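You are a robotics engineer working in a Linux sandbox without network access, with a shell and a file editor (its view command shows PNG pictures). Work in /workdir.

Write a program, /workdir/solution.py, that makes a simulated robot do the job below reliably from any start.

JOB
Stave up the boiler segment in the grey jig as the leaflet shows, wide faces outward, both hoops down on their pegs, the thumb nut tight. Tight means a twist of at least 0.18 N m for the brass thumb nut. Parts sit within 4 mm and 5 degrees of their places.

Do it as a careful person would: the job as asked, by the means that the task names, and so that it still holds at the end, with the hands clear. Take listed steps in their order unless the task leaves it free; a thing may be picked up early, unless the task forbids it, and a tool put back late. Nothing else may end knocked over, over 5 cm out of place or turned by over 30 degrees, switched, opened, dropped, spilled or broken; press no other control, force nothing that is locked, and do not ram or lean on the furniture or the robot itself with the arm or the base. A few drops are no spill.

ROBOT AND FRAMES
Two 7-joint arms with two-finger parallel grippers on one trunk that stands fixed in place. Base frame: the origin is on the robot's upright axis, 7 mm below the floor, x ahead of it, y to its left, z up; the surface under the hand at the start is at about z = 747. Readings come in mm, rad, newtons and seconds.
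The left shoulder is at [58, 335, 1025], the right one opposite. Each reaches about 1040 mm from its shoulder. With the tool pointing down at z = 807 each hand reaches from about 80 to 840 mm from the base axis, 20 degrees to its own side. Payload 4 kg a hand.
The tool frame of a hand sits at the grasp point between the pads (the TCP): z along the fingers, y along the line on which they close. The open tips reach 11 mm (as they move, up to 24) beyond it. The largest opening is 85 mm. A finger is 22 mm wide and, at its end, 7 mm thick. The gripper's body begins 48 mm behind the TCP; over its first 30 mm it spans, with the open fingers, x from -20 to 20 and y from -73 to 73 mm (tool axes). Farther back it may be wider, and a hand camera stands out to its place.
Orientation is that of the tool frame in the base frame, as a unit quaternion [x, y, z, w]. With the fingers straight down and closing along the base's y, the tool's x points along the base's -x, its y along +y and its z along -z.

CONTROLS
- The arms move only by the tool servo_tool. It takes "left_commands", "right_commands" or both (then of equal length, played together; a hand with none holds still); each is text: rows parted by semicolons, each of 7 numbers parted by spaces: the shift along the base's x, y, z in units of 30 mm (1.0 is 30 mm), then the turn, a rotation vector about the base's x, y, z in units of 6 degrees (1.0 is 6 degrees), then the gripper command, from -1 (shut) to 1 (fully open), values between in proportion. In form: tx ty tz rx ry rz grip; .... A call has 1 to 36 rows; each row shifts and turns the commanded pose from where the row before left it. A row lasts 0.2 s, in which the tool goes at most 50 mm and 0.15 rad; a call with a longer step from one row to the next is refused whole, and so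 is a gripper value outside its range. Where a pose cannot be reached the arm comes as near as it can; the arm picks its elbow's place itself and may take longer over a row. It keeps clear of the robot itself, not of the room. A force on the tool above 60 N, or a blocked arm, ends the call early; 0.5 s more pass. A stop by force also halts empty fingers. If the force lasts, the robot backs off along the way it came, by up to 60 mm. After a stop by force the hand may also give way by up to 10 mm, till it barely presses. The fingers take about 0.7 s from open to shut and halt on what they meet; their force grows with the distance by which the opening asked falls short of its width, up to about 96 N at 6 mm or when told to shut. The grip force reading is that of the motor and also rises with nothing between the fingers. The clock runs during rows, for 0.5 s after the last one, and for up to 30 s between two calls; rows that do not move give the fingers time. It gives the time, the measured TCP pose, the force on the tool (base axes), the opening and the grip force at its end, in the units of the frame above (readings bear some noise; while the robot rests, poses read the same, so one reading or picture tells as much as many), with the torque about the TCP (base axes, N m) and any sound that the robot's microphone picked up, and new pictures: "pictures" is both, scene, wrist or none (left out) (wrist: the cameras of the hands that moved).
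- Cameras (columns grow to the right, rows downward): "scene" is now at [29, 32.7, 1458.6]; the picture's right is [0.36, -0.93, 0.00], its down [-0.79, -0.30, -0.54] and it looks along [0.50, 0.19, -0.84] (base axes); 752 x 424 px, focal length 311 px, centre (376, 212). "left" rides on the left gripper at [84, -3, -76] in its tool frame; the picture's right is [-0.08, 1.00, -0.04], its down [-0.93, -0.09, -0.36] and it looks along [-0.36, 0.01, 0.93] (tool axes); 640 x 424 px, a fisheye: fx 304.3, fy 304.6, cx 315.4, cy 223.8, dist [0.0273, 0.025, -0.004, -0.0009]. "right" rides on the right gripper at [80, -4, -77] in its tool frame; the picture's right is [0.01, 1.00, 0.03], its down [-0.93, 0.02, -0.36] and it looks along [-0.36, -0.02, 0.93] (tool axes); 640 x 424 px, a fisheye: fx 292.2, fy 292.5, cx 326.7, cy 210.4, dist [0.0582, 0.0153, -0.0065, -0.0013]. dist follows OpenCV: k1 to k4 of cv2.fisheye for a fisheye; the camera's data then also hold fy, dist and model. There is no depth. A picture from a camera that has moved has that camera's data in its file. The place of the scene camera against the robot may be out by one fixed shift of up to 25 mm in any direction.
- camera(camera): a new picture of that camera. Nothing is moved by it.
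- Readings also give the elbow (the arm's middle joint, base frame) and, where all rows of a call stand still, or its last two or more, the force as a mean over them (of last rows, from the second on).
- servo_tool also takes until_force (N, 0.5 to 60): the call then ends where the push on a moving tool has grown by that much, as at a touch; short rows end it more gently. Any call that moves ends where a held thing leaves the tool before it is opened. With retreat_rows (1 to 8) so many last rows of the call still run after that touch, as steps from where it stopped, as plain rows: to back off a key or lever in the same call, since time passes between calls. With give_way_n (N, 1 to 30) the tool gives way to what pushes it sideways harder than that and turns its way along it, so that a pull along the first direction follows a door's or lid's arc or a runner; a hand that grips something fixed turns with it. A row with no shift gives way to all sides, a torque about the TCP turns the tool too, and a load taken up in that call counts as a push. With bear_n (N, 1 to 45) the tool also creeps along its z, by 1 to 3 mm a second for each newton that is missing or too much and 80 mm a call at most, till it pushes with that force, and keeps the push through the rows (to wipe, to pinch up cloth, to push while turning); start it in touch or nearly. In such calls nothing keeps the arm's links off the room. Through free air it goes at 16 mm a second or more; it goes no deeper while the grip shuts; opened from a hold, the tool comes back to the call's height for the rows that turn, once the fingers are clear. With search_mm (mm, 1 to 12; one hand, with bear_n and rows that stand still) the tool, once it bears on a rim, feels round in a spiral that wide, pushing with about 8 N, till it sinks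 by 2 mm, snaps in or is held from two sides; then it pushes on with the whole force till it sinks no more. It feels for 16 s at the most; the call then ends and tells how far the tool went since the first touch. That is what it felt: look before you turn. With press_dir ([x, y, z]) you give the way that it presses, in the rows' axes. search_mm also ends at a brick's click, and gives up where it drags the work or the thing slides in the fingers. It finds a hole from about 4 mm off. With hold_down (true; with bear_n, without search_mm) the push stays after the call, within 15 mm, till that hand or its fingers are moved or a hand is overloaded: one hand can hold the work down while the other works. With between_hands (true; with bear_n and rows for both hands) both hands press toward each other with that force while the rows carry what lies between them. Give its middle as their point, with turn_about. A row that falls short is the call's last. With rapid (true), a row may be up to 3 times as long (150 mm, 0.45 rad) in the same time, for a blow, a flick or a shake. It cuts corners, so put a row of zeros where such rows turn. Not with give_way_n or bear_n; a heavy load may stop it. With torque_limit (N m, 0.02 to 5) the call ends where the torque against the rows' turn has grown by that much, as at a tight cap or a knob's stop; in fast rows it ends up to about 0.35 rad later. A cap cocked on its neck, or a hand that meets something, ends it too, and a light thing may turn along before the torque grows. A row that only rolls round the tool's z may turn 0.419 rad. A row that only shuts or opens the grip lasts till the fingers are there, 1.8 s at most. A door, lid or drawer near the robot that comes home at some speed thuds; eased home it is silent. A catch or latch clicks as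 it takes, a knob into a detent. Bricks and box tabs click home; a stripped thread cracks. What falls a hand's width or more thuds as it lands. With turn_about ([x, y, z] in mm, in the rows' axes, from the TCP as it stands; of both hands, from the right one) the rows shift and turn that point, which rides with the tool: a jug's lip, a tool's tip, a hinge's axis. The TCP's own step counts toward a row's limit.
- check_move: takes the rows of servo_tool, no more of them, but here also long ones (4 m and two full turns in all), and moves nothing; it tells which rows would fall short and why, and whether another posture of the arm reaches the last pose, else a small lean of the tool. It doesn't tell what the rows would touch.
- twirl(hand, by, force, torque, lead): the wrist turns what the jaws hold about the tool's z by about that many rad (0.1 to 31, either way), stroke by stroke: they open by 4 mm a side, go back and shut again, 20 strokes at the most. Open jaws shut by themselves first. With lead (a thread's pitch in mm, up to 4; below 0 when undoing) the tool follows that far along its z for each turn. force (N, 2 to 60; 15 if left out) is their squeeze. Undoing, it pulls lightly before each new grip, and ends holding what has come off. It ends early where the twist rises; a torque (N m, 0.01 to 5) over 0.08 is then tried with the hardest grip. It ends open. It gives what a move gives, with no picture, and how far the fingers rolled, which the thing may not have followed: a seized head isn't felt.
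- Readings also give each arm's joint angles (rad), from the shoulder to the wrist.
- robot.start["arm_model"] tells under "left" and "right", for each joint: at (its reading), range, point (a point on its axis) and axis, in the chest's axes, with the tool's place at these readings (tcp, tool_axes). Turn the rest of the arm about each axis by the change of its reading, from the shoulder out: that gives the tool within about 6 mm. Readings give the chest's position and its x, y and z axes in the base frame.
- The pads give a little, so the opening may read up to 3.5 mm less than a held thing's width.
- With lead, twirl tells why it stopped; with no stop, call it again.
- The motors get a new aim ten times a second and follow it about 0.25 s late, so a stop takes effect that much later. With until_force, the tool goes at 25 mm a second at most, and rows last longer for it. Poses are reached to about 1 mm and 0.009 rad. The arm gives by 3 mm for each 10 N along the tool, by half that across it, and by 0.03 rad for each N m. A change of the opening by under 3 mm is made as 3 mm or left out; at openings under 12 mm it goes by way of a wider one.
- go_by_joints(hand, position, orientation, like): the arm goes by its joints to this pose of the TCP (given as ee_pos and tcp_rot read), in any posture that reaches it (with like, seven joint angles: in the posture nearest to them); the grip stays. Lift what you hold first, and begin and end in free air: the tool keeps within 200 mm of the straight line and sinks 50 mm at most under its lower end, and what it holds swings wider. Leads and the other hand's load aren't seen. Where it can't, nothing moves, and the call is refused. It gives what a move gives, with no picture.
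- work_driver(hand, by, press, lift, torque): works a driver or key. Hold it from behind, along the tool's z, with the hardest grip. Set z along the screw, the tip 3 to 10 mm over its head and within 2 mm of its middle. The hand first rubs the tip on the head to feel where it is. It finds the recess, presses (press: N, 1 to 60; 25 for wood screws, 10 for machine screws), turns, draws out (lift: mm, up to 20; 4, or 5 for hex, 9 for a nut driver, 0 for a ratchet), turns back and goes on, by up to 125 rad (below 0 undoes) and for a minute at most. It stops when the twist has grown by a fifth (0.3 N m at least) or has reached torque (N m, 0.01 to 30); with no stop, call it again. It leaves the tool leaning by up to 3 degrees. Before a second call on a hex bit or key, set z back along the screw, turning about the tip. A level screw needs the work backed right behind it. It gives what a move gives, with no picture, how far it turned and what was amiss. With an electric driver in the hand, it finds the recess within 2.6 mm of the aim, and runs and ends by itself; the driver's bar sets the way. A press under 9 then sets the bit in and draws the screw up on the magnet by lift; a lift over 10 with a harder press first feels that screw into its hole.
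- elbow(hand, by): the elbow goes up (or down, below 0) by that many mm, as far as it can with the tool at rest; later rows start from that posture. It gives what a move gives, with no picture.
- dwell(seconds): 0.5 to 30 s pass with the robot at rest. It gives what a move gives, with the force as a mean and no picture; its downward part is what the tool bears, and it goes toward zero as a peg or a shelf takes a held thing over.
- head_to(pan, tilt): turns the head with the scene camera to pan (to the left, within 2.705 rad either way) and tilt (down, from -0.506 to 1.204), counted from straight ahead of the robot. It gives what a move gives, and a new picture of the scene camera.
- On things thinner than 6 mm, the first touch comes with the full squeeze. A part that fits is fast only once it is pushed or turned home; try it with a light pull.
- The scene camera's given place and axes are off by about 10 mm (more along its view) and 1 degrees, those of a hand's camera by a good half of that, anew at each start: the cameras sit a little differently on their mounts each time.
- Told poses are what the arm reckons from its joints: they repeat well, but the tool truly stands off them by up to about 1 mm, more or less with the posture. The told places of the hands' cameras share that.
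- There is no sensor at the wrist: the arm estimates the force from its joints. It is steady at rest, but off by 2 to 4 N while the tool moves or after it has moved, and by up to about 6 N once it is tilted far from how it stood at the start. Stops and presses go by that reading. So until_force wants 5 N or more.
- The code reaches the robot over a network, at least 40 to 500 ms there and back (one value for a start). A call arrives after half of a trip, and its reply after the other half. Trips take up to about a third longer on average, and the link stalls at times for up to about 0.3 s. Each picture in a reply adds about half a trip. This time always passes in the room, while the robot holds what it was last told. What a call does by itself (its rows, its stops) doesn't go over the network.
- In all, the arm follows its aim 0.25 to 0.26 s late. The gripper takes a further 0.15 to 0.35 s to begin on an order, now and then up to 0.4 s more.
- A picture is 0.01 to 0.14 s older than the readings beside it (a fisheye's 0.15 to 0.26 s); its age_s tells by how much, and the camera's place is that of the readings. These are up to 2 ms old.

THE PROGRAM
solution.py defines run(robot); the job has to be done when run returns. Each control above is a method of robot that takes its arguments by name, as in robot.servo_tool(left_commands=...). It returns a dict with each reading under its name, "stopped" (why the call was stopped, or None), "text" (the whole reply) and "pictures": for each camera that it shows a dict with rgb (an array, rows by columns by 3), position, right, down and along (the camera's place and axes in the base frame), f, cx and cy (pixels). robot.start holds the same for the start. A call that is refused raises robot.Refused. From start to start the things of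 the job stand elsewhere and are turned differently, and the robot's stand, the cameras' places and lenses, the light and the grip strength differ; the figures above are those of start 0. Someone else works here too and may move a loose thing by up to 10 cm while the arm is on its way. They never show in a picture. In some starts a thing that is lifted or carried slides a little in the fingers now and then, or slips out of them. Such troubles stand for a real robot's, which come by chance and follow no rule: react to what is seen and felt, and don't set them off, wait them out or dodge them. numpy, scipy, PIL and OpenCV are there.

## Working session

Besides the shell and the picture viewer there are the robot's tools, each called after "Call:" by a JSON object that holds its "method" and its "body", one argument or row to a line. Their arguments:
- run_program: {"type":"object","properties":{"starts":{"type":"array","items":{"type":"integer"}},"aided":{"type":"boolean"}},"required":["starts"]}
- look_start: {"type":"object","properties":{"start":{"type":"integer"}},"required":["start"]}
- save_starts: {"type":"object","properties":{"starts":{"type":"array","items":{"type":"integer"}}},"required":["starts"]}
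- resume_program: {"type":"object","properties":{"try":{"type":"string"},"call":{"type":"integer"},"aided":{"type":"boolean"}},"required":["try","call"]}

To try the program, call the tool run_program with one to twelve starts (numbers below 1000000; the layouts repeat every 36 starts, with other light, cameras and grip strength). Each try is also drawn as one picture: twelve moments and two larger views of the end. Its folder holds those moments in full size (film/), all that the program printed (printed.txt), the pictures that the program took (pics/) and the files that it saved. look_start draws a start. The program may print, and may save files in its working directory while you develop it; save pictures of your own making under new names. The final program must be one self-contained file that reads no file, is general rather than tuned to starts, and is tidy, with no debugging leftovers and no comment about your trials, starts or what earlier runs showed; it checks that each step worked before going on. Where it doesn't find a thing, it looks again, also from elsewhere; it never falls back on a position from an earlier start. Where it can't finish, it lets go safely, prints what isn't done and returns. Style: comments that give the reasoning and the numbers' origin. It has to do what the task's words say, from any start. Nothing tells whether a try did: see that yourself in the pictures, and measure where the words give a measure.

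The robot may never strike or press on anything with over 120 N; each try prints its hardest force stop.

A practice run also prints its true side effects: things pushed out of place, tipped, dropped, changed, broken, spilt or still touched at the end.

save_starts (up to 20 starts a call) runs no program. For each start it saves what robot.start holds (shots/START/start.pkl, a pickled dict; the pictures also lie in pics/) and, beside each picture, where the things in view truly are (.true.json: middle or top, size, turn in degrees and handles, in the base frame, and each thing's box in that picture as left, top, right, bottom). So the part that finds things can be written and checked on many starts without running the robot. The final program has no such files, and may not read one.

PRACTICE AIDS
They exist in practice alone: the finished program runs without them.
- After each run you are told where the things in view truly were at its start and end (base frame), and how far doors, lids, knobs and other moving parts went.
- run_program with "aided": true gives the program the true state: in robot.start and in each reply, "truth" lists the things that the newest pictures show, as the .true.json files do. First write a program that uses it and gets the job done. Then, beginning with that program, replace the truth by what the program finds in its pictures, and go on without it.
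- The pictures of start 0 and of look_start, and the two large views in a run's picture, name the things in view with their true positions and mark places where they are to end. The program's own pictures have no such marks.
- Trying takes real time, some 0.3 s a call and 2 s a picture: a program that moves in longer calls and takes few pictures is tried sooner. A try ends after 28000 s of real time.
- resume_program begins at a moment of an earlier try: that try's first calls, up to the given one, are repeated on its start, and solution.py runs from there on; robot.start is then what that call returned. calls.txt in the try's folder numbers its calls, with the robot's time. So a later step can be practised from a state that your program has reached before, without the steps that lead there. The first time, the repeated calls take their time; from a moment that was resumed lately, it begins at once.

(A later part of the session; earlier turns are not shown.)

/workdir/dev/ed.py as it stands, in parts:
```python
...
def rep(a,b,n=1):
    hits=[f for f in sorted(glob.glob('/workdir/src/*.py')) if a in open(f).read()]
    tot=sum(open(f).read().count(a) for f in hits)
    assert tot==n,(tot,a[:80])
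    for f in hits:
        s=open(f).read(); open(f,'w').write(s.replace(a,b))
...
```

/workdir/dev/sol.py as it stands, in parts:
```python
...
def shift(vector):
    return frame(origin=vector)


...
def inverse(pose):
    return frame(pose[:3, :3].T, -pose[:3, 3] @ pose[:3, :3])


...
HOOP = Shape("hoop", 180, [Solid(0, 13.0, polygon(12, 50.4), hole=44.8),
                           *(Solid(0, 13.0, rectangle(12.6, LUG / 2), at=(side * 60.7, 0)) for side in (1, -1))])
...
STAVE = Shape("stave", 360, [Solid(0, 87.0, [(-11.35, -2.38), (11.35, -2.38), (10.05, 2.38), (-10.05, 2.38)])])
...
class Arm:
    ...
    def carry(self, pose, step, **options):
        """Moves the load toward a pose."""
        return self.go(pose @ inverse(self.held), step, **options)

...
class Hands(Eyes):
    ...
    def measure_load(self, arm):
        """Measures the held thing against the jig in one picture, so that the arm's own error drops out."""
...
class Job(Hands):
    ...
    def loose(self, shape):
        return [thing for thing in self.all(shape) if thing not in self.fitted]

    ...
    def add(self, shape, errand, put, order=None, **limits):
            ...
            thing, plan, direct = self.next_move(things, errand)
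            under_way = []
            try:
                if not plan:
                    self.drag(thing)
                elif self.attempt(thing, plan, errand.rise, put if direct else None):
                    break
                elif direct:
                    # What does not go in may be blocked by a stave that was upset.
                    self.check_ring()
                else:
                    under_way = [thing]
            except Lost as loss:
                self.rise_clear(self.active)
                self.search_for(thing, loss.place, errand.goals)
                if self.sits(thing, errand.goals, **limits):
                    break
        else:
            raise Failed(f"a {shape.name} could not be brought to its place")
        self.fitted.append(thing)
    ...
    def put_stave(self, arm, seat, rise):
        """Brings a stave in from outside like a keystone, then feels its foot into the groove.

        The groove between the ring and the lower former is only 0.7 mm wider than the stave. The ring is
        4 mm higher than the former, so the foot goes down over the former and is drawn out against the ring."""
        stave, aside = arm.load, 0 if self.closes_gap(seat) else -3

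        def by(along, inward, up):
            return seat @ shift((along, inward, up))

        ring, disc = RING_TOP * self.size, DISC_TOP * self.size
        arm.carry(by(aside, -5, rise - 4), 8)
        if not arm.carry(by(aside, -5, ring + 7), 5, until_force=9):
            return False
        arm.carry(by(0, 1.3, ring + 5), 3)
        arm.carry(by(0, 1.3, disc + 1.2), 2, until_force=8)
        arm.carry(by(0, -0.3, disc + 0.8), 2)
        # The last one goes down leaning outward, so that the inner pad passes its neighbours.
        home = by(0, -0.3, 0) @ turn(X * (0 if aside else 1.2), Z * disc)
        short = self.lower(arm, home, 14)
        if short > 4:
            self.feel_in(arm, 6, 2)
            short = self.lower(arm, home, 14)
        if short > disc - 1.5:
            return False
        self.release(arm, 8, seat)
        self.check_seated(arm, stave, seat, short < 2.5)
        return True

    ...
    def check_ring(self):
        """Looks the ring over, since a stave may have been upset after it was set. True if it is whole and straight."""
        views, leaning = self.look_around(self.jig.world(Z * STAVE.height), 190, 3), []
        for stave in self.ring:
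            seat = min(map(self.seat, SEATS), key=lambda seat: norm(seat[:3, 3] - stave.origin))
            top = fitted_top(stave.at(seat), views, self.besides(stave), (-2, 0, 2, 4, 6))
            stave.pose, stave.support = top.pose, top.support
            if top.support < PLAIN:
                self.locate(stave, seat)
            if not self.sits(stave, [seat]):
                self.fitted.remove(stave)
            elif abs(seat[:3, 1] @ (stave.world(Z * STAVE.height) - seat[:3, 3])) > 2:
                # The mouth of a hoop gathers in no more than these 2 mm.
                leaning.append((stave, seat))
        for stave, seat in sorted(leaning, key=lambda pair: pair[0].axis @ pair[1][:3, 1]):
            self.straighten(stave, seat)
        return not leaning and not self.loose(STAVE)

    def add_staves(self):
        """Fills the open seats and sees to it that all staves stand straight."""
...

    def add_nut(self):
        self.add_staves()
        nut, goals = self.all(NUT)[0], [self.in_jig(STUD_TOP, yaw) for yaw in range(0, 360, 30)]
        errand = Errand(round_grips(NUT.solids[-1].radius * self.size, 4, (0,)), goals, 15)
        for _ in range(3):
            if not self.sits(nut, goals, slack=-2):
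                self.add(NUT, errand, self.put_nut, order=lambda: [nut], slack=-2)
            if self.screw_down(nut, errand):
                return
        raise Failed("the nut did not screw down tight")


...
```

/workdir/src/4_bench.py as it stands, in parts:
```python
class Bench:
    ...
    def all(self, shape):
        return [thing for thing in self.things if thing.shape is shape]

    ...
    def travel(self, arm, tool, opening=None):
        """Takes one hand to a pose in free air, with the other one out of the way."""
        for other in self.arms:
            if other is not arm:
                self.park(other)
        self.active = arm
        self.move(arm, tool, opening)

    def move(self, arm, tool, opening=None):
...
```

```bash
cd /workdir; cat src/6_hand.py
```

```text
# ----------------------------------------------------------------------------------------------
# Handling
# ----------------------------------------------------------------------------------------------

class Grip:
    """A way to hold a thing: the tool's pose in the thing's frame, and the width between the pads.

    `tips` is the pose of the middle between the fingertips. A `shallow` grip has only a few mm to hold
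    on to: the pads go down until they bear, and squeeze with a third of their force so as not to ride up."""

    def __init__(self, tips, width, cost, shallow=False):
        self.tips, self.width, self.cost, self.shallow = tips, width, cost, shallow
        self.pose = tips @ shift(-Z * fingertip(width))
        self.opening, self.closing = (width + 10, width - 5) if shallow else (min(width + 16, OPEN), SHUT)

    def moved(self, pose):
        return Grip(pose @ self.tips, self.width, self.cost, self.shallow)


def tilted_tips(x, floor, tilt):
    """Fingertips that close along y with their lower corner at the height `floor`, either way round.

    A tilt takes the wrist toward x, which lengthens the arm's reach by 5 mm a degree."""
    place = shift((x, 0, floor + PAD * abs(np.sin(np.radians(tilt)))))
    return [place @ pointing(yaw, Y * tilt) for yaw in (0, 180)]


def round_grips(radius, floor, tilts, yaws=range(0, 360, 30)):
    """Grips across a cylinder. When tilted, the pads' low corner is kept near the line of contact,
    and their other corner within the cylinder's side, on which it may lie."""
    return [Grip(turn(Z * yaw) @ tips, 2 * radius, min(tilt / 40, 1) ** 2) for yaw in yaws for tilt in tilts
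            for tips in tilted_tips(-min(6, tilt / 5, radius - 9), floor, tilt)[:1 + (tilt != 0)]]


def face_grips(size, last=False):
    """Grips on the top of a stave's faces.

    A pad is wider than the inner face, so it is kept off the x side, where the neighbour already
    stands. The last stave has neighbours on both sides and is held in the middle, by less of its top."""
    grips = []
    for tilt in range(-24, 25, 6) if last else range(-40, 41, 8):
        cosine, sine = np.cos(np.radians(tilt)), np.sin(np.radians(tilt))
        depth = 10 if last else 16
        sides = -depth * sine + np.array([-PAD, PAD]) * cosine
        low, high = min(sides[0], -PAD / cosine), max(sides[1], PAD / cosine)
        aside = -(low + high) / 2 if last else 8.5 * size - high
        floor = STAVE.height * size - depth * cosine - PAD * abs(sine)
        grips += [Grip(tips, 4.76 * size, (tilt / (14 if last else 25)) ** 2)
                  for tips in tilted_tips(aside - depth * sine, floor, tilt)]
    return grips


def edge_grips(size):
    """Grips on a fallen stave's edges, with the pads reaching just as far as the face on which it lies.

    With the camera on the side of the held end, it looks along the stave and sees best how it leans."""
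    return [Grip(turn(Z * yaw) @ tips, 22.5 * size, ((floor - 45) / 25) ** 2 + 0.5 * (tips[0, 0] > 0), True)
            for yaw in (90, -90) for floor in (25, 45, 60) for tilt in (20, 32, 45, 58, 70, 88)
            for tips in tilted_tips(PAD * np.cos(np.radians(tilt)) - 2.5 * size, floor * size, tilt)]


def lug_grips(size, tilts=(0, 10, 20, 30, 40), yaws=(0, 180)):
    """Grips across either lug of a hoop, 2.5 mm clear of its wall and with the wrist outward.

    With the camera on the outer side the fingers hide most of the hoop."""
    return [Grip(turn(Z * yaw) @ tips, LUG * size, (tilt / 40) ** 2 + 0.8 * (tips[0, 0] > 0))
            for yaw in yaws for tilt in tilts
            for tips in tilted_tips(50.4 * size + PAD + 2.5 - tilt / (15 if tilt > 0 else 4), 1.5, tilt)]


def wall_grips(size):
    """Grips on a hoop's wall, good only for moving it about the bench."""
    return [Grip(turn(Z * yaw) @ shift(Y * 47.3 * size) @ tips, 6.2 * size, 0.5 + (tilt / 40) ** 2)
            for yaw in (-30, 0, 30, 150, 180, 210) for tilt in (-45, -30, 0, 30, 45)
            for tips in tilted_tips(-tilt / 6, 1.5, tilt)]


def moving_grips(thing):
    """Every grip that will do for moving a thing about the bench or for turning it over."""
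    size, shape = thing.size, thing.shape
    tilts, yaws = range(0, 46 if thing.stands else 91, 15), [*range(0, 360, 30), -14, 14, 166, 194]
    if shape is STAVE:
        grips = face_grips(size) + edge_grips(size) * (not thing.stands)
    elif shape is HOOP:
        grips = lug_grips(size, range(-30, 51, 10)) + wall_grips(size)
    else:
        floor = {FORMER: DISC_TOP * size + 1.7, SLEEVE: SLEEVE.height * size - 22, NUT: 2}[shape]
        grips = round_grips(shape.solids[-1].radius * size, floor, tilts, yaws)
    # A former that lies on its boss can be taken only by its disc.
    underside = round_grips(FORMER.solids[0].radius * size, 8, tilts, yaws) if shape is FORMER else grips
    return grips + [grip.moved(thing.end_for_end) for grip in underside]


def upright(pose):
    return frame((turn(swing(pose[:3, 2], Z)) @ pose)[:3, :3], pose[:3, 3])


class Errand:
    """Where a thing is wanted: held by one of the grips, `rise` over one of the goals.

    `tolls` are the goals' own costs."""

    def __init__(self, grips, goals, rise, tolls=0):
        self.grips, self.goals, self.rise = grips, np.reshape(goals, (-1, 4, 4)), rise
        self.tolls = np.broadcast_to(tolls, len(goals))


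class Plan:
    """Which arm takes a thing, by which grip, to which pose."""

    def __init__(self, cost=np.inf, arm=None, grip=None, goal=None):
        self.cost, self.arm, self.grip, self.goal = cost, arm, grip, goal


class Hands(Eyes):
    """Picks things up, and brings them to where they can be taken in the way a step needs."""

    # Planning ----------------------------------------------------------------------------------

    def awkwardness(self, arm, tools, opening, rise, thing, pads):
        """The cost of tool poses that the hand must also be able to leave straight up by `rise`."""
        fingers = finger_balls(opening)
        links = np.vstack([fingers[fingers[:, 3] > 5], BODY_BALLS])

        def over_bench(balls):
            return (tools[:, 2, :3] @ balls[:, :3].T - balls[:, 3]).min(1) + tools[:, 2, 3] - self.level

        costs = (arm.strain(tools) + arm.strain(shift(Z * rise) @ tools) + 4 * ramp(-tools[:, 2, 2], 0.75, 0.3)
                 + ramp(np.abs(tools[:, 2, 1]), 0, 0.6) + ramp(over_bench(links), 12, 4) + ramp(over_bench(fingers), 0, -2.5))
        for tool in self.shunned:
            aside = norm((tools - tool)[:, :2, 3]) / 15 + norm((tools - tool)[:, :3, :3]).sum(1) / 0.6
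            costs += 8 * np.exp(-aside ** 2)
        possible = np.isfinite(costs)
        tools = tools[possible]
        # The pads may come right down on what the thing lies on.
        room = (self.clearance(shift(3 * Z) @ tools, np.vstack([fingers, BODY_BALLS]), [thing]) if pads
                else self.clearance(tools, links, [thing]))
        costs[possible] += 2 * ramp(room, 10, 0.5) + self.trespass(tools, opening) / 8
        return costs

    def plan(self, thing, errand, pose=None):
        """The easiest way to do the errand from the thing's pose or another one; its cost may be infinite."""
        best = Plan()
        for arm, opening in itertools.product(self.arms, sorted({grip.opening for grip in errand.grips})):
            grips = [grip for grip in errand.grips if grip.opening == opening]
            holds = np.array([grip.pose for grip in grips])
            picks = (thing.pose if pose is None else pose) @ holds
            first = self.awkwardness(arm, picks, opening, 40, thing, True) + [grip.cost for grip in grips]
            usable = np.flatnonzero(np.isfinite(first))
            places = errand.goals[:, None] @ holds[usable]
            if places.size:
                second = self.awkwardness(arm, places.reshape(-1, 4, 4), opening - 6, errand.rise, thing, False)
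                rolling = np.abs(arm.posture(places)[3] - arm.posture(picks[usable])[3]) / 400
                costs = (first[usable] + second.reshape(rolling.shape) + rolling + errand.tolls[:, None]
                         + 0.4 * (arm is not self.active))
                goal, grip = np.unravel_index(costs.argmin(), costs.shape)
                if costs.min() < best.cost:
                    best = Plan(costs.min(), arm, grips[usable[grip]], errand.goals[goal])
        return best

    def stops(self, thing, attitude):
        """Poses for a thing in this attitude on free parts of the bench, in front of the kit or behind it."""
        pose = thing.resting(attitude)
        spots = apply(self.top, [(x, y, 0) for y in (-135, 125) for x in range(-200, 201, 50)])
        room = np.min([other.distance(spots + 5 * Z) for other in self.besides(thing)], axis=0)
        spots = spots[room > min(30 + 0.7 * norm(thing.at(pose).hull[:, :2]).max(), room.max() - 3)]
        yaws = range(0, 360, 30 if thing.shape.period or not thing.at(pose).stands else 360)
        return [shift(spot) @ turn(Z * yaw) @ pose for spot in spots for yaw in yaws]

    def relay(self, thing, errand, attitude):
        """The errand of setting a thing down in this attitude where the given errand can be done from."""
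        alike = [turn(Z * spin) for spin in range(0, 360, 360 if thing.shape.period else 30)]
        if thing.shape in REVERSIBLE and not thing.stands:
            alike += [pose @ thing.end_for_end for pose in alike]
        onward = [(self.plan(thing, errand, stop).cost, stop) for stop in self.stops(thing, attitude)]
        options = [(cost, stop @ pose) for cost, stop in onward if np.isfinite(cost) for pose in alike]
        return Errand(moving_grips(thing), [goal for _, goal in options], 30, [cost for cost, _ in options])

    def pressing_poses(self, arm, point, rise, thing):
        """Poses of the shut hand with the lowest edge of its tips on a point: costs and poses, best first."""
        leans = [np.zeros(3)] + [heading(way) * lean for way in range(0, 360, 45) for lean in (12, 24, 36)]
        corners = np.c_[rectangle(PAD, 7), [fingertip(SHUT)] * 4]
        tools = []
        for yaw, lean in itertools.product(range(0, 360, 30), leans):
            tool = frame(self.top[:3, :3]) @ turn(Z * yaw) @ pointing(0, lean)
            tips = apply(tool, corners)
            tools.append(shift(point - tips[tips[:, 2] < tips[:, 2].min() + 0.1].mean(0)) @ tool)
        tools = np.array(tools)
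        costs = self.awkwardness(arm, tools, SHUT, rise, thing, True) + 5 * (1 + tools[:, 2, 2])
        return [(costs[index], tools[index]) for index in np.argsort(costs)[:80] if np.isfinite(costs[index])]

    def pressing_hand(self, points, rise, thing):
        """The arm that best presses on one of the points and its pose; None for both if neither can."""
        options = [(cost, arm, tool) for arm in self.arms for point in points
                   for cost, tool in self.pressing_poses(arm, point, rise, thing)]
        return min(options, key=lambda option: option[0], default=(0, None, None))[1:]

    # Acting ------------------------------------------------------------------------------------

    def pick(self, thing, plan):
        """Looks at the thing once more from just above, grips it and lifts it clear."""
        arm, grip = plan.arm, plan.grip

        def grasp(above=0):
            # A stave may lean in its slot; the pads right it about its foot.
            tool = (upright(thing.pose) if angle(thing.axis, Z) < 4 else thing.pose) @ grip.pose
            return shift(above * unit(Z - tool[2, 1] * tool[:3, 1])) @ tool

        ready = grasp(40)
        self.travel(arm, ready, grip.opening)
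        if not self.confirm(thing, arm.view()) and thing is not self.just_found:
            raise Lost(thing.middle)
        self.just_found = None
        arm.go(grasp(30), 12)
        if arm.go(grasp(6 * grip.shallow), 5, until_force=9) and grip.shallow:
            arm.go(grasp(-6), 1.5, until_force=7)
        if arm.tool[2, 3] < grasp()[2, 3] + 3:
            arm.grip(grip.closing)
        if abs(arm.width - grip.width) > 3 or arm.opening != grip.closing:
            self.shunned.append(grasp())
            arm.grip(grip.opening)
            arm.go(ready, 20)
            raise Lost(thing.middle)
        miss = apply(inverse(grasp()), arm.tool[:3, 3]) * (1, 0, 1)
        arm.load, arm.held, arm.held_width = thing, inverse(grip.pose @ shift(miss)), arm.width
        self.things = self.besides(thing)
        if not arm.nudge(20 * Z, 10):
            self.release(arm, 12, thing.pose)
            raise Failed(f"a {thing.shape.name} is stuck")

    def reach_round(self, thing, errand):
        """Brings the open fingers round a thing that is already at its goal, and returns that arm."""
        plan = self.plan(thing, errand)
        if not plan.arm:
            raise Failed(f"no hand can take hold of a {thing.shape.name} in the jig")
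        self.travel(plan.arm, shift(errand.rise * Z) @ thing.pose @ plan.grip.pose, plan.grip.opening)
        plan.arm.go(thing.pose @ plan.grip.pose, 5, until_force=9)
        return plan.arm

    def measure_load(self, arm):
        """Measures the held thing against the jig in one picture, so that the arm's own error drops out."""
        view, load = self.aligned_view(arm), arm.load
        tool = view.pose @ inverse(view.told @ view.mount.pose) @ arm.tool
        pads = tool @ shift(Z * (fingertip(arm.width) - 7))

        def fitted(slide, doubt):
            guess = load.at(pads @ slide @ inverse(pads) @ tool @ arm.held)
            turns = 0.2, 0.7 * doubt, 0.2 * bool(load.shape.period)
            fit([guess], [view], [Freedom(guess, (doubt, 0.4, doubt), turns, pads)], self.things)
            _, _, misses, weights = view.match(guess, self.things, 1.5)
            guess.support = weights @ np.exp(-misses ** 2) / (len(misses) + 25)
            return guess

        # A stave between the pads is seen edge on, which tells next to nothing about a slide.
        edge_on = load.shape is STAVE and arm.width < 10
        best = fitted(np.eye(4), 0.2 if edge_on else 1)
        if not edge_on:
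            slides = itertools.product((-4, 0, 4), (-4, 0, 4, 8, 12), (-6, 0, 6))
            slid = max((fitted(shift((x, 0, z)) @ turn(Y * pitch), 3) for x, z, pitch in slides),
                       key=lambda guess: guess.support)
            # It is believed to have slid or swung only if that fits better than chance can make it.
            if slid.support > best.support + 0.12:
                best = slid
        load.pose, load.support = best.pose, best.support
        arm.held = inverse(arm.tool) @ load.pose

    def release(self, arm, spare, pose):
        """Opens a little and rises; the thing is taken to be left in this pose."""
        thing, arm.load = arm.load, None
        thing.pose = pose
        self.things.append(thing)
        arm.grip(min(arm.width + spare, OPEN))
        self.rise_clear(arm, 45)

    def set_down(self, arm, goal):
        thing = arm.load
        self.travel(arm, shift(20 * Z) @ goal @ inverse(arm.held))
        self.measure_load(arm)
        arm.carry(shift(6 * Z) @ goal, 8)
        if not arm.carry(shift(-5 * Z) @ goal, 1.5, until_force=6):
            # An arm that still presses would spring when the fingers open.
            arm.go(arm.tool, 2)
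        if thing.shape is STAVE:
            # It topples at 3 degrees, so the pads stay close beside it until it has settled.
            arm.grip(arm.width + 3.5)
        self.release(arm, 14, goal @ thing.end_for_end if goal[2, 2] < -0.5 and thing.shape in REVERSIBLE else goal)
        if thing.shape is STAVE or not thing.stands:
            self.look_over(thing)

    def lay_aside(self, arm):
        """Sets a load down wherever that can be done; failing that, lowers it where it is until it rests."""
        try:
            stops = np.array([stop for tilt in (0, 180) for stop in self.stops(arm.load, turn(Y * tilt))])
            costs = self.awkwardness(arm, stops @ inverse(arm.held), arm.width + 14, 30, arm.load, False)
            if np.isfinite(costs.min()):
                self.set_down(arm, stops[costs.argmin()])
        except Failed as failure:
            print(failure)
        if arm.load:
            arm.nudge(Z * (self.level - arm.tool[2, 3]), 5, until_force=6)
            self.release(arm, 14, arm.carried)

    def stand_back(self):
        """Puts down whatever is still held and takes both hands clear of the bench."""
        for arm in self.arms if self.things else ():
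            try:
                if arm.load:
                    with contextlib.suppress(Lost):
                        self.lay_aside(arm)
                self.park(arm)
            except Failed as failure:
                print(f"The {arm.side} hand stays where it is, since {failure}.")

    def drag(self, thing):
        """Draws a thing that no grip can take to where it has more room, with the shut tips on its top."""
        def merit(vector):
            rim, middle = thing.hull[thing.hull[:, 2] > thing.middle[2] - 1] + vector + Z, thing.middle + vector
            gaps = np.min([other.distance(rim) for other in self.besides(thing)], axis=0)
            # It is to keep away from the bench's edges and within easy reach.
            outside = np.maximum(np.abs(apply(inverse(self.top), middle)[:2]) - (240, 150), 0).sum()
            return np.minimum(gaps, 15).mean() + 3 * min(gaps.min(), 2) - (outside + max(norm(middle[:2]) - 680, 0)) / 5

        way = max(map(heading, range(0, 360, 15)), key=lambda way: sum(merit(way * far) for far in range(5, 50, 5)))
        column = thing.middle + Z * np.arange(0, thing.shape.extent, 0.5)[:, None]
        inside = column[thing.distance(column) < 0]
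        top = inside[-1] if len(inside) else max(thing.hull, key=lambda point: point[2])
        arm, tool = self.pressing_hand([top], 30, thing)
        if not arm:
            raise Failed(f"no hand can get at a {thing.shape.name} where it lies")
        self.travel(arm, shift(15 * Z) @ tool, SHUT)
        arm.go(shift(-5 * Z) @ tool, 2, until_force=6)
        arm.nudge(45 * way, 5, until_force=12)
        raise Lost(thing.middle + 45 * way)

    def together(self, vector, **options):
        """Shifts both hands alike, by 5 mm a row."""
        count = int(norm(vector) / 5) + 1
        rows = [np.r_[vector / 30 / count, 0, 0, 0]] * count + [np.zeros(6)]
        left, right = self.arms
        self.link.call("servo_tool", **left.commands(rows), **right.commands(rows), **options)
        left.aim, right.aim = left.tool, right.tool

    def next_move(self, things, errand):
        """The first of these things that a hand can take, the plan for it, and whether that does the errand.

        If it cannot be done at once, the thing is first stood elsewhere. A hand turns a thing by a quarter
        turn at the most, so it may have to be laid on its side before that."""
        for thing in things:
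            side = turn(X * np.copysign(90, thing.pose[2, 1]) if thing.shape is STAVE else Y * 90)
            stage, attitudes = errand, [np.eye(4)] + [side] * (thing.shape is not HOOP and not thing.stands)
            while not (plan := self.plan(thing, stage)).arm and attitudes:
                stage = self.relay(thing, stage, attitudes.pop(0))
            if plan.arm:
                return thing, plan, stage is errand
        return things[0], None, False
```

```bash
cd /workdir; sed -n '/^#78 /,/^#125 /p' runs/024_start10/log.txt | sed 's/ j \[[^]]*\]//' | cut -c1-190
```

```text
#78 192.7 l servo release/grip [580.1, 89.5, 837.8] F [-1.5, 1.2, 2.4] w 12.7 0.2
#79 194.4 l servo release/rise_clear [580.3, 89.2, 884.9] F [-1.9, 0.3, 1.0] w 12.7 0.0
#80 194.4 l camer aligned_view/view [580.3, 89.2, 884.9] F [-1.9, 0.3, 1.0] w 12.7 0.0
  confirm stave 0.92 [-0.4, -0.2, -0.0, 0.0, -0.0, -0.7]
PICK stave left 2.26 tilt 16 at [-212.   11.   48.] to [-36. -21.  13.]
#81 198.1 l servo pick/travel [748.2, 191.2, 867.8] F [-1.4, 1.4, 1.2] w 20.8 0.0
#82 198.1 l camer pick/view [748.2, 191.2, 867.8] F [-1.4, 1.4, 1.2] w 20.8 0.0
  confirm stave 0.86 [-0.8, -0.4, -0.1, -0.1, -0.1, 0.9]
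#83 198.9 l servo attempt/pick [748.5, 191.5, 858.2] F [-1.8, 1.4, 1.4] w 20.8 0.1
#84 200.7 l servo attempt/pick [748.4, 192.4, 827.6] F [-1.0, 0.5, 1.4] w 20.8 0.1
#85 202.3 l servo pick/grip [748.5, 192.5, 827.9] F [-1.1, 0.5, 1.0] w 4.8 76.3
#86 203.4 l servo attempt/pick [748.2, 191.6, 848.3] F [-0.2, 0.9, 1.1] w 4.8 67.6
#87 207.8 l servo attempt/travel [601.7, 88.4, 940.6] F [-0.7, 2.3, 0.9] w 4.8 76.7
#88 207.8 l camer aligned_view/view [601.7, 88.4, 940.6] F [-0.7, 2.3, 0.9] w 4.8 76.7
  inhand stave 0.74 0.35 [0.3, 0.6, 0.2, 0.1, -0.0, 0.0] | true (1.2, -0.6, -13.9) tilt 0/0
#89 209.0 l servo put_stave/carry [606.8, 92.7, 934.9] F [-1.4, 1.4, 1.2] w 4.8 76.8
     off [-0.1, -0.4, -1.0, -0.2, -0.0, -0.2]
#90 213.1 l servo put_stave/carry [606.5, 92.3, 867.6] F [-1.4, 1.0, 1.1] w 4.8 76.3 stopped in row 16 (left hand): touch
     off [0.1, 0.1, 7.4, -0.2, -0.0, -0.2]
#91 216.1 l servo add/attempt [606.4, 92.5, 939.7] F [-2.3, 0.6, 0.6] w 4.8 76.6
#92 216.1 l camer aligned_view/view [606.4, 92.5, 939.7] F [-2.3, 0.6, 0.6] w 4.8 76.6
  inhand stave 0.75 0.28 [0.1, 0.0, 0.2, -0.1, 0.0, 0.0] | true (1.6, -0.6, -14.2) tilt 0/0
#93 216.9 l servo put_stave/carry [607.3, 92.9, 935.4] F [-3.3, 0.2, 1.7] w 4.8 76.2
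     off [-0.7, -0.0, -0.3, 0.2, 0.1, 0.4]
#94 221.0 l servo put_stave/carry [607.1, 93.1, 867.7] F [-0.7, 1.7, 2.1] w 4.8 76.5 stopped in row 16 (left hand): touch
     off [-0.4, -0.2, 7.7, 0.1, 0.1, 0.0]
#95 223.7 l servo add/attempt [606.7, 92.8, 940.1] F [-1.5, 1.2, 0.0] w 4.8 76.5
ASIDE
#96 229.1 l servo set_down/travel [635.2, 283.2, 843.8] F [-1.5, 2.1, 1.9] w 4.8 76.3
#97 229.1 l camer aligned_view/view [635.2, 283.2, 843.8] F [-1.5, 2.1, 1.9] w 4.8 76.3
  inhand stave 0.86 0.32 [-0.4, -1.1, -0.1, -0.2, 0.0, 0.0] | true (-0.3, -0.4, -14.2) tilt 0/0
#98 230.2 l servo set_down/carry [636.3, 283.2, 838.9] F [-2.6, 3.0, 16.6] w 4.8 76.5
     off [0.2, -1.9, 8.7, -0.2, 0.1, -0.0]
#99 231.7 l servo set_down/carry [635.8, 284.2, 838.9] F [-1.8, 2.4, 2.1] w 4.8 76.7 stopped in row 5 (left hand): touch
     off [1.0, -1.0, 19.7, -0.3, -0.0, -0.1]
#100 233.2 l servo lay_aside/set_down [635.8, 284.1, 845.8] F [-2.2, 2.1, 1.1] w 4.8 76.6
#101 234.5 l servo set_down/grip [635.9, 285.0, 845.8] F [-2.0, 2.1, 1.2] w 8.1 0.0
#102 235.6 l servo release/grip [635.9, 285.0, 845.8] F [-1.9, 2.3, 1.1] w 22.0 0.1
#103 237.2 l servo release/rise_clear [635.9, 284.2, 890.9] F [-1.3, 1.9, 1.0] w 22.0 0.1
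#104 239.1 l servo look_at/travel [658.0, 347.4, 866.6] F [-2.3, 1.2, 1.4] w 22.0 0.0
#105 240.6 l servo look_at/grip [658.0, 347.4, 866.7] F [-2.4, 1.1, 1.5] w 84.8 0.0
#106 240.6 l camer aligned_view/view [658.0, 347.4, 866.7] F [-2.4, 1.1, 1.5] w 84.8 0.0
#107 243.8 l servo look_at/travel [674.2, 253.9, 871.5] F [-0.7, 1.7, 2.0] w 84.8 0.1
#108 243.8 l camer aligned_view/view [674.2, 253.9, 871.5] F [-0.7, 1.7, 2.0] w 84.8 0.1
#109 248.8 l servo look_at/travel [624.7, 307.0, 879.7] F [-0.5, 0.5, 0.5] w 84.8 0.0
#110 248.8 l camer aligned_view/view [624.7, 307.0, 879.7] F [-0.5, 0.5, 0.5] w 84.8 0.0
#111 252.4 l servo look_at/travel [598.0, 315.5, 871.8] F [-2.4, 1.9, 1.5] w 84.8 0.0
#112 252.4 l camer aligned_view/view [598.0, 315.5, 871.8] F [-2.4, 1.9, 1.5] w 84.8 0.0
INSPECT stave 0.0 > 0.06 [-201.4 -141.8   45.7] z [ 0.03 -0.02  1.  ] 
#113 255.2 l servo add/rise_clear [598.0, 315.5, 893.8] F [-1.9, 1.5, 1.3] w 84.8 0.2
LOST stave [-200. -135.   44.]
#114 257.5 l servo look_at/travel [576.7, 319.2, 906.7] F [-0.6, 0.1, 1.4] w 84.8 0.0
#115 257.5 l camer aligned_view/view [576.7, 319.2, 906.7] F [-0.6, 0.1, 1.4] w 84.8 0.0
#116 260.9 l servo look_at/travel [555.2, 239.5, 896.2] F [0.5, 1.2, -0.9] w 84.8 0.1
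#117 260.9 l camer aligned_view/view [555.2, 239.5, 896.2] F [0.5, 1.2, -0.9] w 84.8 0.1
#118 264.2 l servo look_at/travel [645.4, 249.6, 915.7] F [-1.9, 1.6, 2.0] w 84.8 0.0
#119 264.2 l camer aligned_view/view [645.4, 249.6, 915.7] F [-1.9, 1.6, 2.0] w 84.8 0.0
#120 266.4 l servo look_at/travel [652.3, 284.3, 905.3] F [-1.9, 1.0, 1.0] w 84.8 0.1
#121 266.4 l camer aligned_view/view [652.3, 284.3, 905.3] F [-1.9, 1.0, 1.0] w 84.8 0.1
#122 268.6 l servo look_at/travel [517.1, 362.5, 904.8] F [-0.6, 0.8, 0.9] w 84.8 0.0
#123 268.6 l camer aligned_view/view [517.1, 362.5, 904.8] F [-0.6, 0.8, 0.9] w 84.8 0.0
#124 270.6 l servo look_at/travel [531.5, 241.4, 906.8] F [-1.0, 1.0, 2.2] w 84.8 0.0
#125 270.6 l camer aligned_view/view [531.5, 241.4, 906.8] F [-1.0, 1.0, 2.2] w 84.8 0.0
```

```bash
cd /workdir; cat dev/ed.py; cat src/3_arm.py; cat src/9_run.py
```

```text
import glob
def rep(a,b,n=1):
    hits=[f for f in sorted(glob.glob('/workdir/src/*.py')) if a in open(f).read()]
    tot=sum(open(f).read().count(a) for f in hits)
    assert tot==n,(tot,a[:80])
    for f in hits:
        s=open(f).read(); open(f,'w').write(s.replace(a,b))
def repdef(name,new):
    """replace a def (method or function) by name"""
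    import re
    hits=[(f,m) for f in sorted(glob.glob('/workdir/src/*.py')) for m in re.finditer(r'^( *)def '+name+r'\(',open(f).read(),re.M)]
    assert len(hits)==1,(name,len(hits))
    f,m=hits[0]; s=open(f).read(); ind=len(m.group(1)); L=s[m.start():].split('\n'); k=1
    while k<len(L) and (not L[k].strip() or len(L[k])-len(L[k].lstrip())>ind): k+=1
    if new.strip():
        while not L[k-1].strip(): k-=1
    open(f,'w').write(s[:m.start()]+(new.strip('\n')+'\n' if new.strip() else '')+'\n'.join(L[k:]))
# ----------------------------------------------------------------------------------------------
# Moving
# ----------------------------------------------------------------------------------------------

DOWN = frame(np.diag([-1.0, 1.0, -1.0]))
# Link lengths from the robot's arm model. The stretched arm reaches 735 mm to the wrist.
UPPER_ARM, FOREARM, HAND = 420.8, 314.4, 309.4
REACH = 724.0
# A row may go 50 mm and 0.15 rad. Loads are carried at half that speed.
ROW_MM, CARRY_MM, ROW_DEGREES = 45.0, 22.0, 8.3
OPEN, SHUT = 85.0, 0.0
# The joints of a parked arm with its elbow straight up, from which `Arm.posture` holds good.
PARKED_JOINTS = [-0.3, -0.1, 0.0, 1.9, 0.0, 1.35, -1.3]
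# About where the camera sits in the tool frame, and a line of sight that passes the fingers.
CAMERA, FREE_SIGHT = np.array([82.0, 0, -76]), np.array([-0.21, 0, 0.98])


def pointing(yaw, lean=(0, 0, 0)):
    """The tool pointing down, turned about the upright and then leant by a rotation vector."""
    return turn(lean) @ turn(Z * yaw) @ DOWN


def yaw_and_lean(tool):
    lean = swing(-Z, tool[:3, 2])
    return bearing(-(turn(-lean) @ tool)[:3, 0]), lean


def between(start, end, part):
    return frame((turn(turn_between(start, end) * part) @ start)[:3, :3],
                 start[:3, 3] + part * (end[:3, 3] - start[:3, 3]))


def ramp(value, begin, limit):
    """A cost that is 0 before `begin`, grows to 1 at `limit` and is infinite past it."""
    part = (value - begin) / (limit - begin)
    return np.where(part > 1, np.inf, np.maximum(part, 0) ** 2)


class Link:
    """The robot, with its newest reply."""

    def __init__(self, robot):
        self.robot, self.reply = robot, robot.start

    def call(self, control, **arguments):
        try:
            reply = getattr(self.robot, control)(**arguments)
        except self.robot.Refused as refusal:
            raise Failed(f"{control} was refused: {refusal}") from refusal
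        self.reply = {**self.reply, **reply}
        return reply


class Arm:
    """One arm with its gripper and camera. Rows are steps, so it keeps track of the commanded pose."""

    def __init__(self, link, side):
        self.link, self.side = link, side
        self.outward = 1 if side == "left" else -1
        self.shoulder = np.array(link.reply["chest position"]) + (59, 335 * self.outward, 0)
        # Parked, the hand is beside the trunk and high, with the camera to the outside.
        self.home = shift(self.shoulder + (250, 80 * self.outward, 40)) @ pointing(-90 * self.outward)
        self.aim, self.opening = self.tool, min(self.width, OPEN)
        self.mount = Offset()
        self.first_view = View(link.reply["pictures"][side], self.mount, self.tool, self.width)
        # What the hand holds, that thing's pose in the tool frame, and the opening it makes.
        self.load = self.held = self.held_width = None

    def reading(self, name):
        return np.array(self.link.reply[f"{self.side}_{name}"], float)

    @property
    def tool(self):
        return frame(Rotation.from_quat(self.reading("tcp_rot")).as_matrix(), self.reading("ee_pos"))

    @property
    def width(self):
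        return float(self.reading("gripper_width"))

    @property
    def carried(self):
        return self.tool @ self.held

    def posture(self, tools):
        """For tool poses: the wrist, its distance from the shoulder, its bend and its roll.

        The arm keeps its elbow about 30 degrees outward of straight up."""
        wrists = tools[..., :3, 3] - HAND * tools[..., :3, 2]
        stretch = norm(wrists - self.shoulder)
        line, length = unit(wrists - self.shoulder), np.clip(stretch, 150, UPPER_ARM + FOREARM - 1)[..., None]
        along = (UPPER_ARM ** 2 - FOREARM ** 2 + length ** 2) / (2 * length)
        up = unit(Z - line * line[..., 2:])
        aside = (0.87 * up + 0.5 * self.outward * np.cross(up, line)) * np.sqrt(np.abs(UPPER_ARM ** 2 - along ** 2))
        forearm = np.einsum("...i,...ij->...j", unit(line * (length - along) - aside), tools[..., :3, :3])
        bend = np.degrees(np.arccos(np.clip(forearm[..., 2], -1, 1)))
        return wrists, stretch, bend, np.degrees(np.arctan2(forearm[..., 1], forearm[..., 0]))

    def strain(self, tools):
        """How near tool poses come to the arm's limits; infinite where it cannot take them.

        The wrist bends by 117 and rolls by 175 degrees at most; the margins allow for another elbow."""
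        wrists, stretch, bend, roll = self.posture(tools)
        return (ramp(stretch, 660, REACH) + ramp(stretch, 400, 310) + ramp(wrists[..., 0], 300, 190)
                + ramp(bend, 100, 113) + ramp(bend, 40, 20) + ramp(np.abs(roll), 115, 155))

    def commands(self, rows):
        text = ";".join(" ".join(f"{value:.5f}" for value in (*row, self.opening / 42.5 - 1)) for row in rows)
        return {self.side + "_commands": text}

    def follow(self, path, step=ROW_MM, rest=0, **options):
        """Goes through the tool poses at `step` mm a row, then rests for some rows.

        Returns whether the move ran to its end."""
        rows, poses = [], [self.aim]
        for goal in path:
            start = poses[-1]
            move, twist = goal[:3, 3] - start[:3, 3], turn_between(start, goal)
            count = int(max(norm(move) / step, norm(twist) / min(ROW_DEGREES, step / 2))) + 1
            rows += [np.r_[move / 30, twist / 6] / count] * count
            poses += [between(start, goal, (index + 1) / count) for index in range(count)]
        rows += [np.zeros(6)] * rest
        poses += poses[-1:] * rest
        for first in range(0, len(rows), 36):
            reply = self.link.call("servo_tool", **self.commands(rows[first:first + 36]), **options)
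            self.aim = poses[first:first + 37][-1]
            cut_short = reply["stopped"] or "the commanded pose" in reply["text"] or "out of reach" in reply["text"]
            if cut_short or "bear_n" in options:
                self._take_up_aim(reply["text"], poses[first:first + 37])
            elif norm(self.reading("contact_force")) < 5:
                # The commanded pose creeps by tenths of a mm a call, and a free tool sticks within 0.8 mm of it.
                lag = norm((self.aim - self.tool)[:3, 3])
                self.aim = between(self.tool, self.aim, min(0.5, 0.8 / (lag + 1e-6)))
            self.check_load()
            if cut_short:
                return False
        return True

    def unwind(self):
        """Parks by way of the joints, which also puts right an arm that stands twisted."""
        self.link.call("go_by_joints", hand=self.side, position=self.home[:3, 3].tolist(), like=PARKED_JOINTS,
                       orientation=Rotation.from_matrix(self.home[:3, :3]).as_quat().tolist())
        self.aim = self.tool

    def check_load(self):
        if self.load and ("left the tool" in self.link.reply["text"] or self.width < self.held_width - 3):
            place, self.load = self.load.at(self.carried).middle, None
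            # The emptied fingers go on shutting, and could take hold of the stud.
            self.grip(min(self.held_width + 6, OPEN))
            raise Lost(place)

    def _take_up_aim(self, text, poses):
        """After a touch the commanded pose stays on the rows' line; after other stops it is the measured one."""
        self.aim = self.tool
        if "on the row" in text:
            here, stops = self.tool[:3, 3], []
            for start, end in itertools.pairwise(poses):
                line = end[:3, 3] - start[:3, 3]
                stops.append(between(start, end, np.clip((here - start[:3, 3]) @ line / (line @ line + 1e-9), -1, 1)))
            self.aim = min(stops, key=lambda stop: norm(stop[:3, 3] - here))

    def go(self, tool, step=ROW_MM, **options):
        return self.follow([tool], step, **options)

    def nudge(self, vector, step=ROW_MM, **options):
        return self.go(shift(vector) @ self.aim, step, **options)

    def carry(self, pose, step, **options):
        """Moves the load toward a pose."""
        return self.go(pose @ inverse(self.held), step, **options)

    def grip(self, opening):
        self.opening = opening
        self.follow([], rest=1)

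    def view(self):
        reply = self.link.call("camera", camera=self.side)
        self.check_load()
        return View(reply["pictures"][self.side], self.mount, self.tool, self.width)


def run(robot):
    job = Job(robot)
    steps = [("finding the kit", job.survey), ("the lower former", job.add_lower_former),
             ("the sleeve", job.add_sleeve), ("the staves", job.add_staves),
             ("the upper former", job.add_upper_former),
             ("the hoop on the short pegs", lambda: job.add_hoop(SHORT_PEG, 90)),
             ("the hoop on the tall pegs", lambda: job.add_hoop(TALL_PEG, 0)), ("the thumb nut", job.add_nut)]
    try:
        while steps:
            steps[0][1]()
            steps.pop(0)
    except Failed as failure:
        print(f"Stopped, since {failure}. Not done: {', '.join(name for name, _ in steps)}.")
    job.stand_back()
```

```bash
cd /workdir/dev; cat > /tmp/t.py <<'EOF'
from ed import *
rep('''        if not arm.carry(by(aside, -5, ring + 7), 5, until_force=9):
            return False
''','''        if not arm.carry(by(aside, -5, ring + 7), 5, until_force=9):
            # A foot that meets the ring early has slid down in the fingers, which hold 16 mm of the stave.
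            slid = (arm.carried - seat)[2, 3] - ring
            if slid > 20:
                return False
            arm.held = arm.held @ shift(-Z * slid)
            arm.carry(by(aside, -5, ring + 7), 5)
''')
rep('''        self.travel(arm, shift(20 * Z) @ goal @ inverse(arm.held))
        self.measure_load(arm)
        arm.carry(shift(6 * Z) @ goal, 8)
''','''        self.travel(arm, shift(26 * Z) @ goal @ inverse(arm.held))
        self.measure_load(arm)
        arm.carry(shift(18 * Z) @ goal, 8)
''')
rep('''        """Looks the ring over, since a stave may have been upset after it was set. True if it is whole and straight."""
''','''        """Looks the ring over, since a stave may have been upset after it was set. True if it is whole and straight."""
        if len(self.loose(HOOP)) < len(self.all(HOOP)):
            # Inside a hoop the staves can no longer move.
            return True
''')
rep('''                    # What does not go in may be blocked by a stave that was upset.
                    self.check_ring()
''','''                    # What does not go in may be blocked by a stave that was upset.
                    if not self.check_ring() and shape is not STAVE and self.ring:
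                        self.add_staves()
''')
rep('''    def add_nut(self):
        self.add_staves()
''','''    def add_nut(self):
''')
EOF
python3 - < /tmp/t.py; cat ../src/4_bench.py
```

```text
class Bench:
    """The two arms and what they know about the things on the bench."""

    def __init__(self, robot):
        self.link = Link(robot)
        self.arms = [Arm(self.link, side) for side in ("left", "right")]
        self.jig = None
        self.things, self.fitted = [], []
        # The arm that moved last, the thing that was just searched for, and tool poses that did not work.
        self.active, self.just_found, self.shunned = None, None, []

    @property
    def size(self):
        return self.jig.size

    @property
    def top(self):
        """The bench top under the jig: x to the right, y toward the leaflet."""
        return shift(self.jig.origin - Z * PLATE * self.size) @ turn(Z * bearing(self.jig.pose[:3, 0]))

    @property
    def level(self):
        return self.jig.origin[2] - PLATE * self.size

    def all(self, shape):
        return [thing for thing in self.things if thing.shape is shape]

    def besides(self, thing):
        return [other for other in self.things if other is not thing]

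    # Free movement -----------------------------------------------------------------------------

    def clearance(self, tools, balls, ignore=()):
        """For each tool pose, the least room between these balls on the tool and the known things."""
        centres = np.einsum("nij,kj->nki", tools[:, :3, :3], balls[:, :3]) + tools[:, None, :3, 3]
        room = np.full(centres.shape[:2], 100.0)
        for thing in self.things:
            if thing not in ignore:
                near = norm(centres - thing.middle) < thing.shape.extent * thing.size + balls[:, 3] + 30
                room[near] = np.minimum(room[near], thing.distance(centres[near]))
        return np.minimum((room - balls[:, 3]).min(1), 30)

    def trespass(self, tools, opening):
        """How far the hand reaches behind the kit, where the leaflet stands and leans back."""
        balls, tools = np.vstack([finger_balls(opening), BODY_BALLS]), inverse(self.top) @ tools
        centres = np.einsum("nij,kj->nki", tools[:, :3, :3], balls[:, :3]) + tools[:, None, :3, 3]
        return np.maximum((centres[..., 1] + balls[:, 3] - 0.25 * centres[..., 2]).max(1) - 180, 0)

    def bulk(self, arm):
        """The hand and its load as balls in the tool frame."""
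        balls = [finger_balls(arm.width), finger_balls(max(arm.opening, arm.width * bool(arm.load))), BODY_BALLS]
        if arm.load:
            hull = arm.load.at(arm.held).world(arm.load.shape.hull[::2])
            balls.append(np.c_[hull, np.zeros(len(hull))])
        return np.vstack(balls)

    def route(self, arm, start, end):
        """Tool poses that go up, across and down, as low as clears everything; None if there is no such way.

        Things that can roll stay just over the bench as long as they can, so as not to fall far if they
        slip. Where the arm is too short the tool leans toward the shoulder, about its lowest point."""
        balls = self.bulk(arm)
        # Just over the bench, the racks, the staves and the stud, and well over all.
        levels = self.level + self.size * np.array([30, 65, 112, 143, 175])[0 if arm.load and not arm.load.shape.period else 2:]

        def bottom(tool):
            return np.min(apply(tool, balls[:, :3])[:, 2] - balls[:, 3])

        def raised(tool, height):
            for _ in range(60):
                tool = shift(Z * max(0, height - bottom(tool))) @ tool
                centres = apply(tool, balls[:, :3])
                pivot = centres[np.argmin(centres[:, 2] - balls[:, 3])]
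                wrist, stretch, _, _ = arm.posture(tool)
                if stretch < REACH + 3:
                    break
                hinge = unit(np.cross(wrist - pivot, arm.shoulder - pivot))
                tool = turn(hinge * (stretch - REACH - 2.5) / 7, pivot) @ tool
            return tool

        def climb(tool, first, last):
            return [raised(tool, level) for level in np.linspace(first, last, int(abs(last - first) / 35) + 2)[1:]]

        def lowest_level(first, last):
            for level in levels:
                ends = raised(first, level), raised(last, level)
                if self.clearance(np.array([between(*ends, part) for part in np.linspace(0, 1, 5)]), balls).min() > 10:
                    return level
            return np.inf

        (first_yaw, first_lean), (last_yaw, last_lean) = yaw_and_lean(start), yaw_and_lean(end)
        short_way = wrap(last_yaw - first_yaw)
        line = end[:3, 3] - start[:3, 3]
        for yaw in (short_way, short_way - np.copysign(360, short_way)):
            count = int(max(norm(line) / 42, np.hypot(yaw, norm(last_lean - first_lean)) / 7.5)) + 1
            stations = [shift(start[:3, 3] + part * line)
                        @ pointing(first_yaw + part * yaw, first_lean + part * (last_lean - first_lean))
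                        for part in np.linspace(0, 1, count + 1)]
            if arm.load:
                stations = [shift(Z * min(0, bottom(start) - bottom(tool))) @ tool for tool in stations]
            heights = [lowest_level(*ends) for ends in itertools.pairwise(stations)]
            if np.isfinite(heights).all():
                heights = [bottom(start), *np.minimum(np.maximum.accumulate(heights),
                                                      np.maximum.accumulate(heights[::-1])[::-1]), bottom(end)]
                path = [start]
                for tool, (before, after) in zip(stations, itertools.pairwise(heights)):
                    path += [raised(tool, before), *climb(tool, before, after)]
                path.append(end)
                # The wrist cannot roll through its stop.
                if np.abs(np.diff(arm.posture(np.array(path))[3])).max() < 180:
                    return [b for a, b in itertools.pairwise(path) if not np.allclose(a, b, atol=1e-6)]
        return None

    def travel(self, arm, tool, opening=None):
        """Takes one hand to a pose in free air, with the other one out of the way."""
        for other in self.arms:
            if other is not arm:
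                self.park(other)
        self.active = arm
        self.move(arm, tool, opening)

    def move(self, arm, tool, opening=None):
        if opening is not None:
            arm.opening = opening
        for _ in range(2):
            path = self.route(arm, arm.aim, tool)
            # The rest lets the arm settle: a picture may be a quarter of a second older than its pose.
            if path is not None and arm.follow(path, CARRY_MM if arm.load else ROW_MM, rest=3):
                return
            self.rise_clear(arm)
            arm.unwind()
        self.shunned.append(tool)
        raise Failed(f"the {arm.side} arm does not get to where it is wanted")

    def rise_clear(self, arm, least=0):
        """Goes straight up until the hand and its load are over the stud."""
        balls = self.bulk(arm)
        short = self.jig.world(Z * STUD_TOP)[2] + 3 - np.min(apply(arm.aim, balls[:, :3])[:, 2] - balls[:, 3])
        arm.nudge(max(short, least) * Z, 12, rest=1)

    def park(self, arm):
        if norm((arm.aim - arm.home)[:3, 3]) > 20:
            self.move(arm, arm.home)

    # Looking -----------------------------------------------------------------------------------

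    def viewpoint(self, target, distance, unlike):
        """The arm and tool pose that best show a point, from another side than the views in `unlike`."""
        leans = [np.zeros(3)] + [heading(way) * lean for way in range(0, 360, 45) for lean in (15, 30, 50)]
        turns = np.array([shift(target) @ pointing(yaw, lean) for yaw in range(0, 360, 30) for lean in leans])
        # The far end of the bench can be seen only from twice as far off.
        tools = np.vstack([turns @ shift(-CAMERA - times * distance * FREE_SIGHT) for times in (1, 2)])
        tools[:, 2, 3] = np.maximum(tools[:, 2, 3], self.level + 135 * self.size)
        sights = unit(tools[:, :3] @ np.r_[CAMERA, 1] - target)
        room = self.clearance(tools, np.vstack([finger_balls(OPEN), finger_balls(20), BODY_BALLS]))
        costs = (ramp(room, 25, 15) + self.trespass(tools, OPEN) / 5 + 4 * (1 - sights[:, 2])
                 + 5 * (tools[:, 2, 2] > -0.8) + np.repeat((0, 8), len(turns)))
        for view in unlike:
            costs += 3 * np.exp(-(norm(sights - unit(view.eye - target)) / 0.45) ** 2)
        options = []
        for arm in self.arms:
            effort = np.abs(arm.posture(tools)[3] - arm.posture(arm.aim)[3]) / 200
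            total = costs + arm.strain(tools) + effort + norm(tools[:, :3, 3] - arm.aim[:3, 3]) / 600
            options.append((total.min(), arm, tools[total.argmin()]))
        cost, arm, tool = min(options, key=lambda option: option[0])
        if not np.isfinite(cost):
            raise Failed("no hand can look at a place on the bench")
        return arm, tool

    def look_at(self, target, distance=220, unlike=()):
        arm, tool = self.viewpoint(target, distance, unlike)
        # The fingers open only once they are up, where they cannot sweep anything over.
        self.travel(arm, tool)
        if arm.opening < OPEN:
            arm.grip(OPEN)
        return self.aligned_view(arm)

    def aligned_view(self, arm):
        """A picture whose pose is corrected by the jig, as far as it shows, for the arm's error in this posture."""
        view, loads = arm.view(), [arm.load.at(arm.carried)] if arm.load else []
        fit([self.jig], [view], [Freedom(view.drift, 0.6, 0.06)], self.things + loads)
        return view

    def first_views(self):
        """Pictures to find the jig in: those at the start, then with the hands moved about."""
        for arm in self.arms:
            yield arm.first_view
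        for step in ((60, 40, 0), (-160, 40, 0)):
            for arm in self.arms:
                arm.nudge(np.array(step) * (1, arm.outward, 1), rest=2)
                yield arm.view()

    def find_jig(self):
        for view in self.first_views():
            # All that the arms can reach ahead, at the height of a work bench.
            space = EdgeSpace([view], shift((560, 0, 750)), (360, 480), 5)
            guesses = space.search(Thing(JIG, np.eye(4), 1.02), [turn(Z * yaw) for yaw in range(0, 180, 10)], 3)
            guesses += [guess.at(guess.pose @ turn(Z * 90)) for guess in guesses]
            for guess in guesses * 2:
                fit([guess], [view], [Freedom(guess, (8, 8, 15), (0, 0, 6))], reaches=(5, 3, 1.5))
            self.jig = max(guesses, key=lambda guess: guess.support)
            if self.jig.support > 0.65:
                self.things = [self.jig]
                self.face_jig()
                return
        raise Failed("the jig was not found")

    def face_jig(self):
        """The jig looks the same after half a turn; its y is to point away from the robot."""
        if self.jig.pose[:2, 1] @ self.jig.origin[:2] < 0:
            self.jig.pose = self.jig.pose @ turn(Z * 180)

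    def calibration_poses(self, arm):
        """Views of the jig spread over the wrist's roll, each leaning another way.

        They are near and far by turns, which tells the jig's size from the camera's place."""
        leans = [heading(way) * lean for way in range(0, 360, 30) for lean in (10, 25)]
        turns = np.array([shift(self.jig.origin + 15 * Z) @ pointing(yaw, lean)
                          for yaw in range(0, 360, 15) for lean in leans])
        rolls = np.array([120, 60, 0, -60, -120]) * np.sign(arm.posture(arm.aim)[3] + 1e-6)
        chosen = []
        for roll, distance in zip(rolls, (340, 250, 250, 340, 250)):
            tools = turns @ shift(-CAMERA - distance * FREE_SIGHT)
            costs = (arm.strain(tools) + self.trespass(tools, OPEN) / 5 + ramp(tools[:, 2, 3] - self.level, 195, 180)
                     + ((arm.posture(tools)[3] - roll) / 25) ** 2
                     + sum(2 * np.exp(-(norm(tools[:, :3, 2] - tool[:3, 2]) / 0.45) ** 2) for tool in chosen))
            if np.isfinite(costs.min()):
                chosen.append(tools[costs.argmin()])
        return chosen

    def lock_on(self, view):
        """The jig as one uncalibrated view shows it, or None."""
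        guesses = EdgeSpace([view], self.jig.pose, 125, 3).search(self.jig, [np.eye(4)], 1, range(-36, 37, 6))
        for guess in guesses * 2:
            fit([guess], [view], [Freedom(guess, (6, 6, 15), 1)], reaches=(5, 3, 1.5))
        best = max(guesses, key=lambda guess: guess.support, default=None)
        return best if best and best.support > SURE else None

    def calibrate(self, views):
        """Finds the jig's pose and size together with how the two cameras truly sit on the hands.

        Their told places are about 5 mm and half a degree off, far more than the parts' play."""
        seen = [(view, jig) for view in views if (jig := self.lock_on(view))]
        views = [view for view, _ in seen]
        if min(sum(view.mount is arm.mount for view in views) for arm in self.arms) < 4:
            raise Failed("the jig was not seen well enough to calibrate the cameras")
        # A linear first guess. Unknown: the jig's origin and growth, then each mount's shift and turn.
        rows = []
        for view, jig in seen:
            axes, sight = view.told[:3, :3], jig.origin - view.eye
            mount = np.c_[axes, np.cross(axes.T, sight).T]
            rows.append(np.c_[np.eye(3), -sight, np.hstack([-mount * (view.mount is arm.mount) for arm in self.arms])])
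        rows = np.vstack(rows + [np.diag(1 / np.r_[[1e6] * 3, 0.05, ([5] * 3 + [0.01] * 3) * 2])])
        guess = np.linalg.lstsq(rows, np.concatenate([jig.origin for _, jig in seen] + [np.zeros(16)]), rcond=None)[0]
        self.jig.pose[:3, 3], self.jig.size = guess[:3], self.size * (1 + guess[3])
        for arm, mount in zip(self.arms, guess[4:].reshape(2, 6)):
            arm.mount.pose = shift(mount[:3]) @ turn(np.degrees(mount[3:]))
        for reaches in ((5, 4, 3), (2, 1.5, 1.5)):
            fit([self.jig], views, [Freedom(self.jig, 5, (0, 0, 2), size=0.02), *drifts(views),
                                    *(Freedom(arm.mount, 4, 0.7) for arm in self.arms)], reaches=reaches)
        if self.jig.support < SURE:
            raise Failed("the views of the jig do not agree")
```

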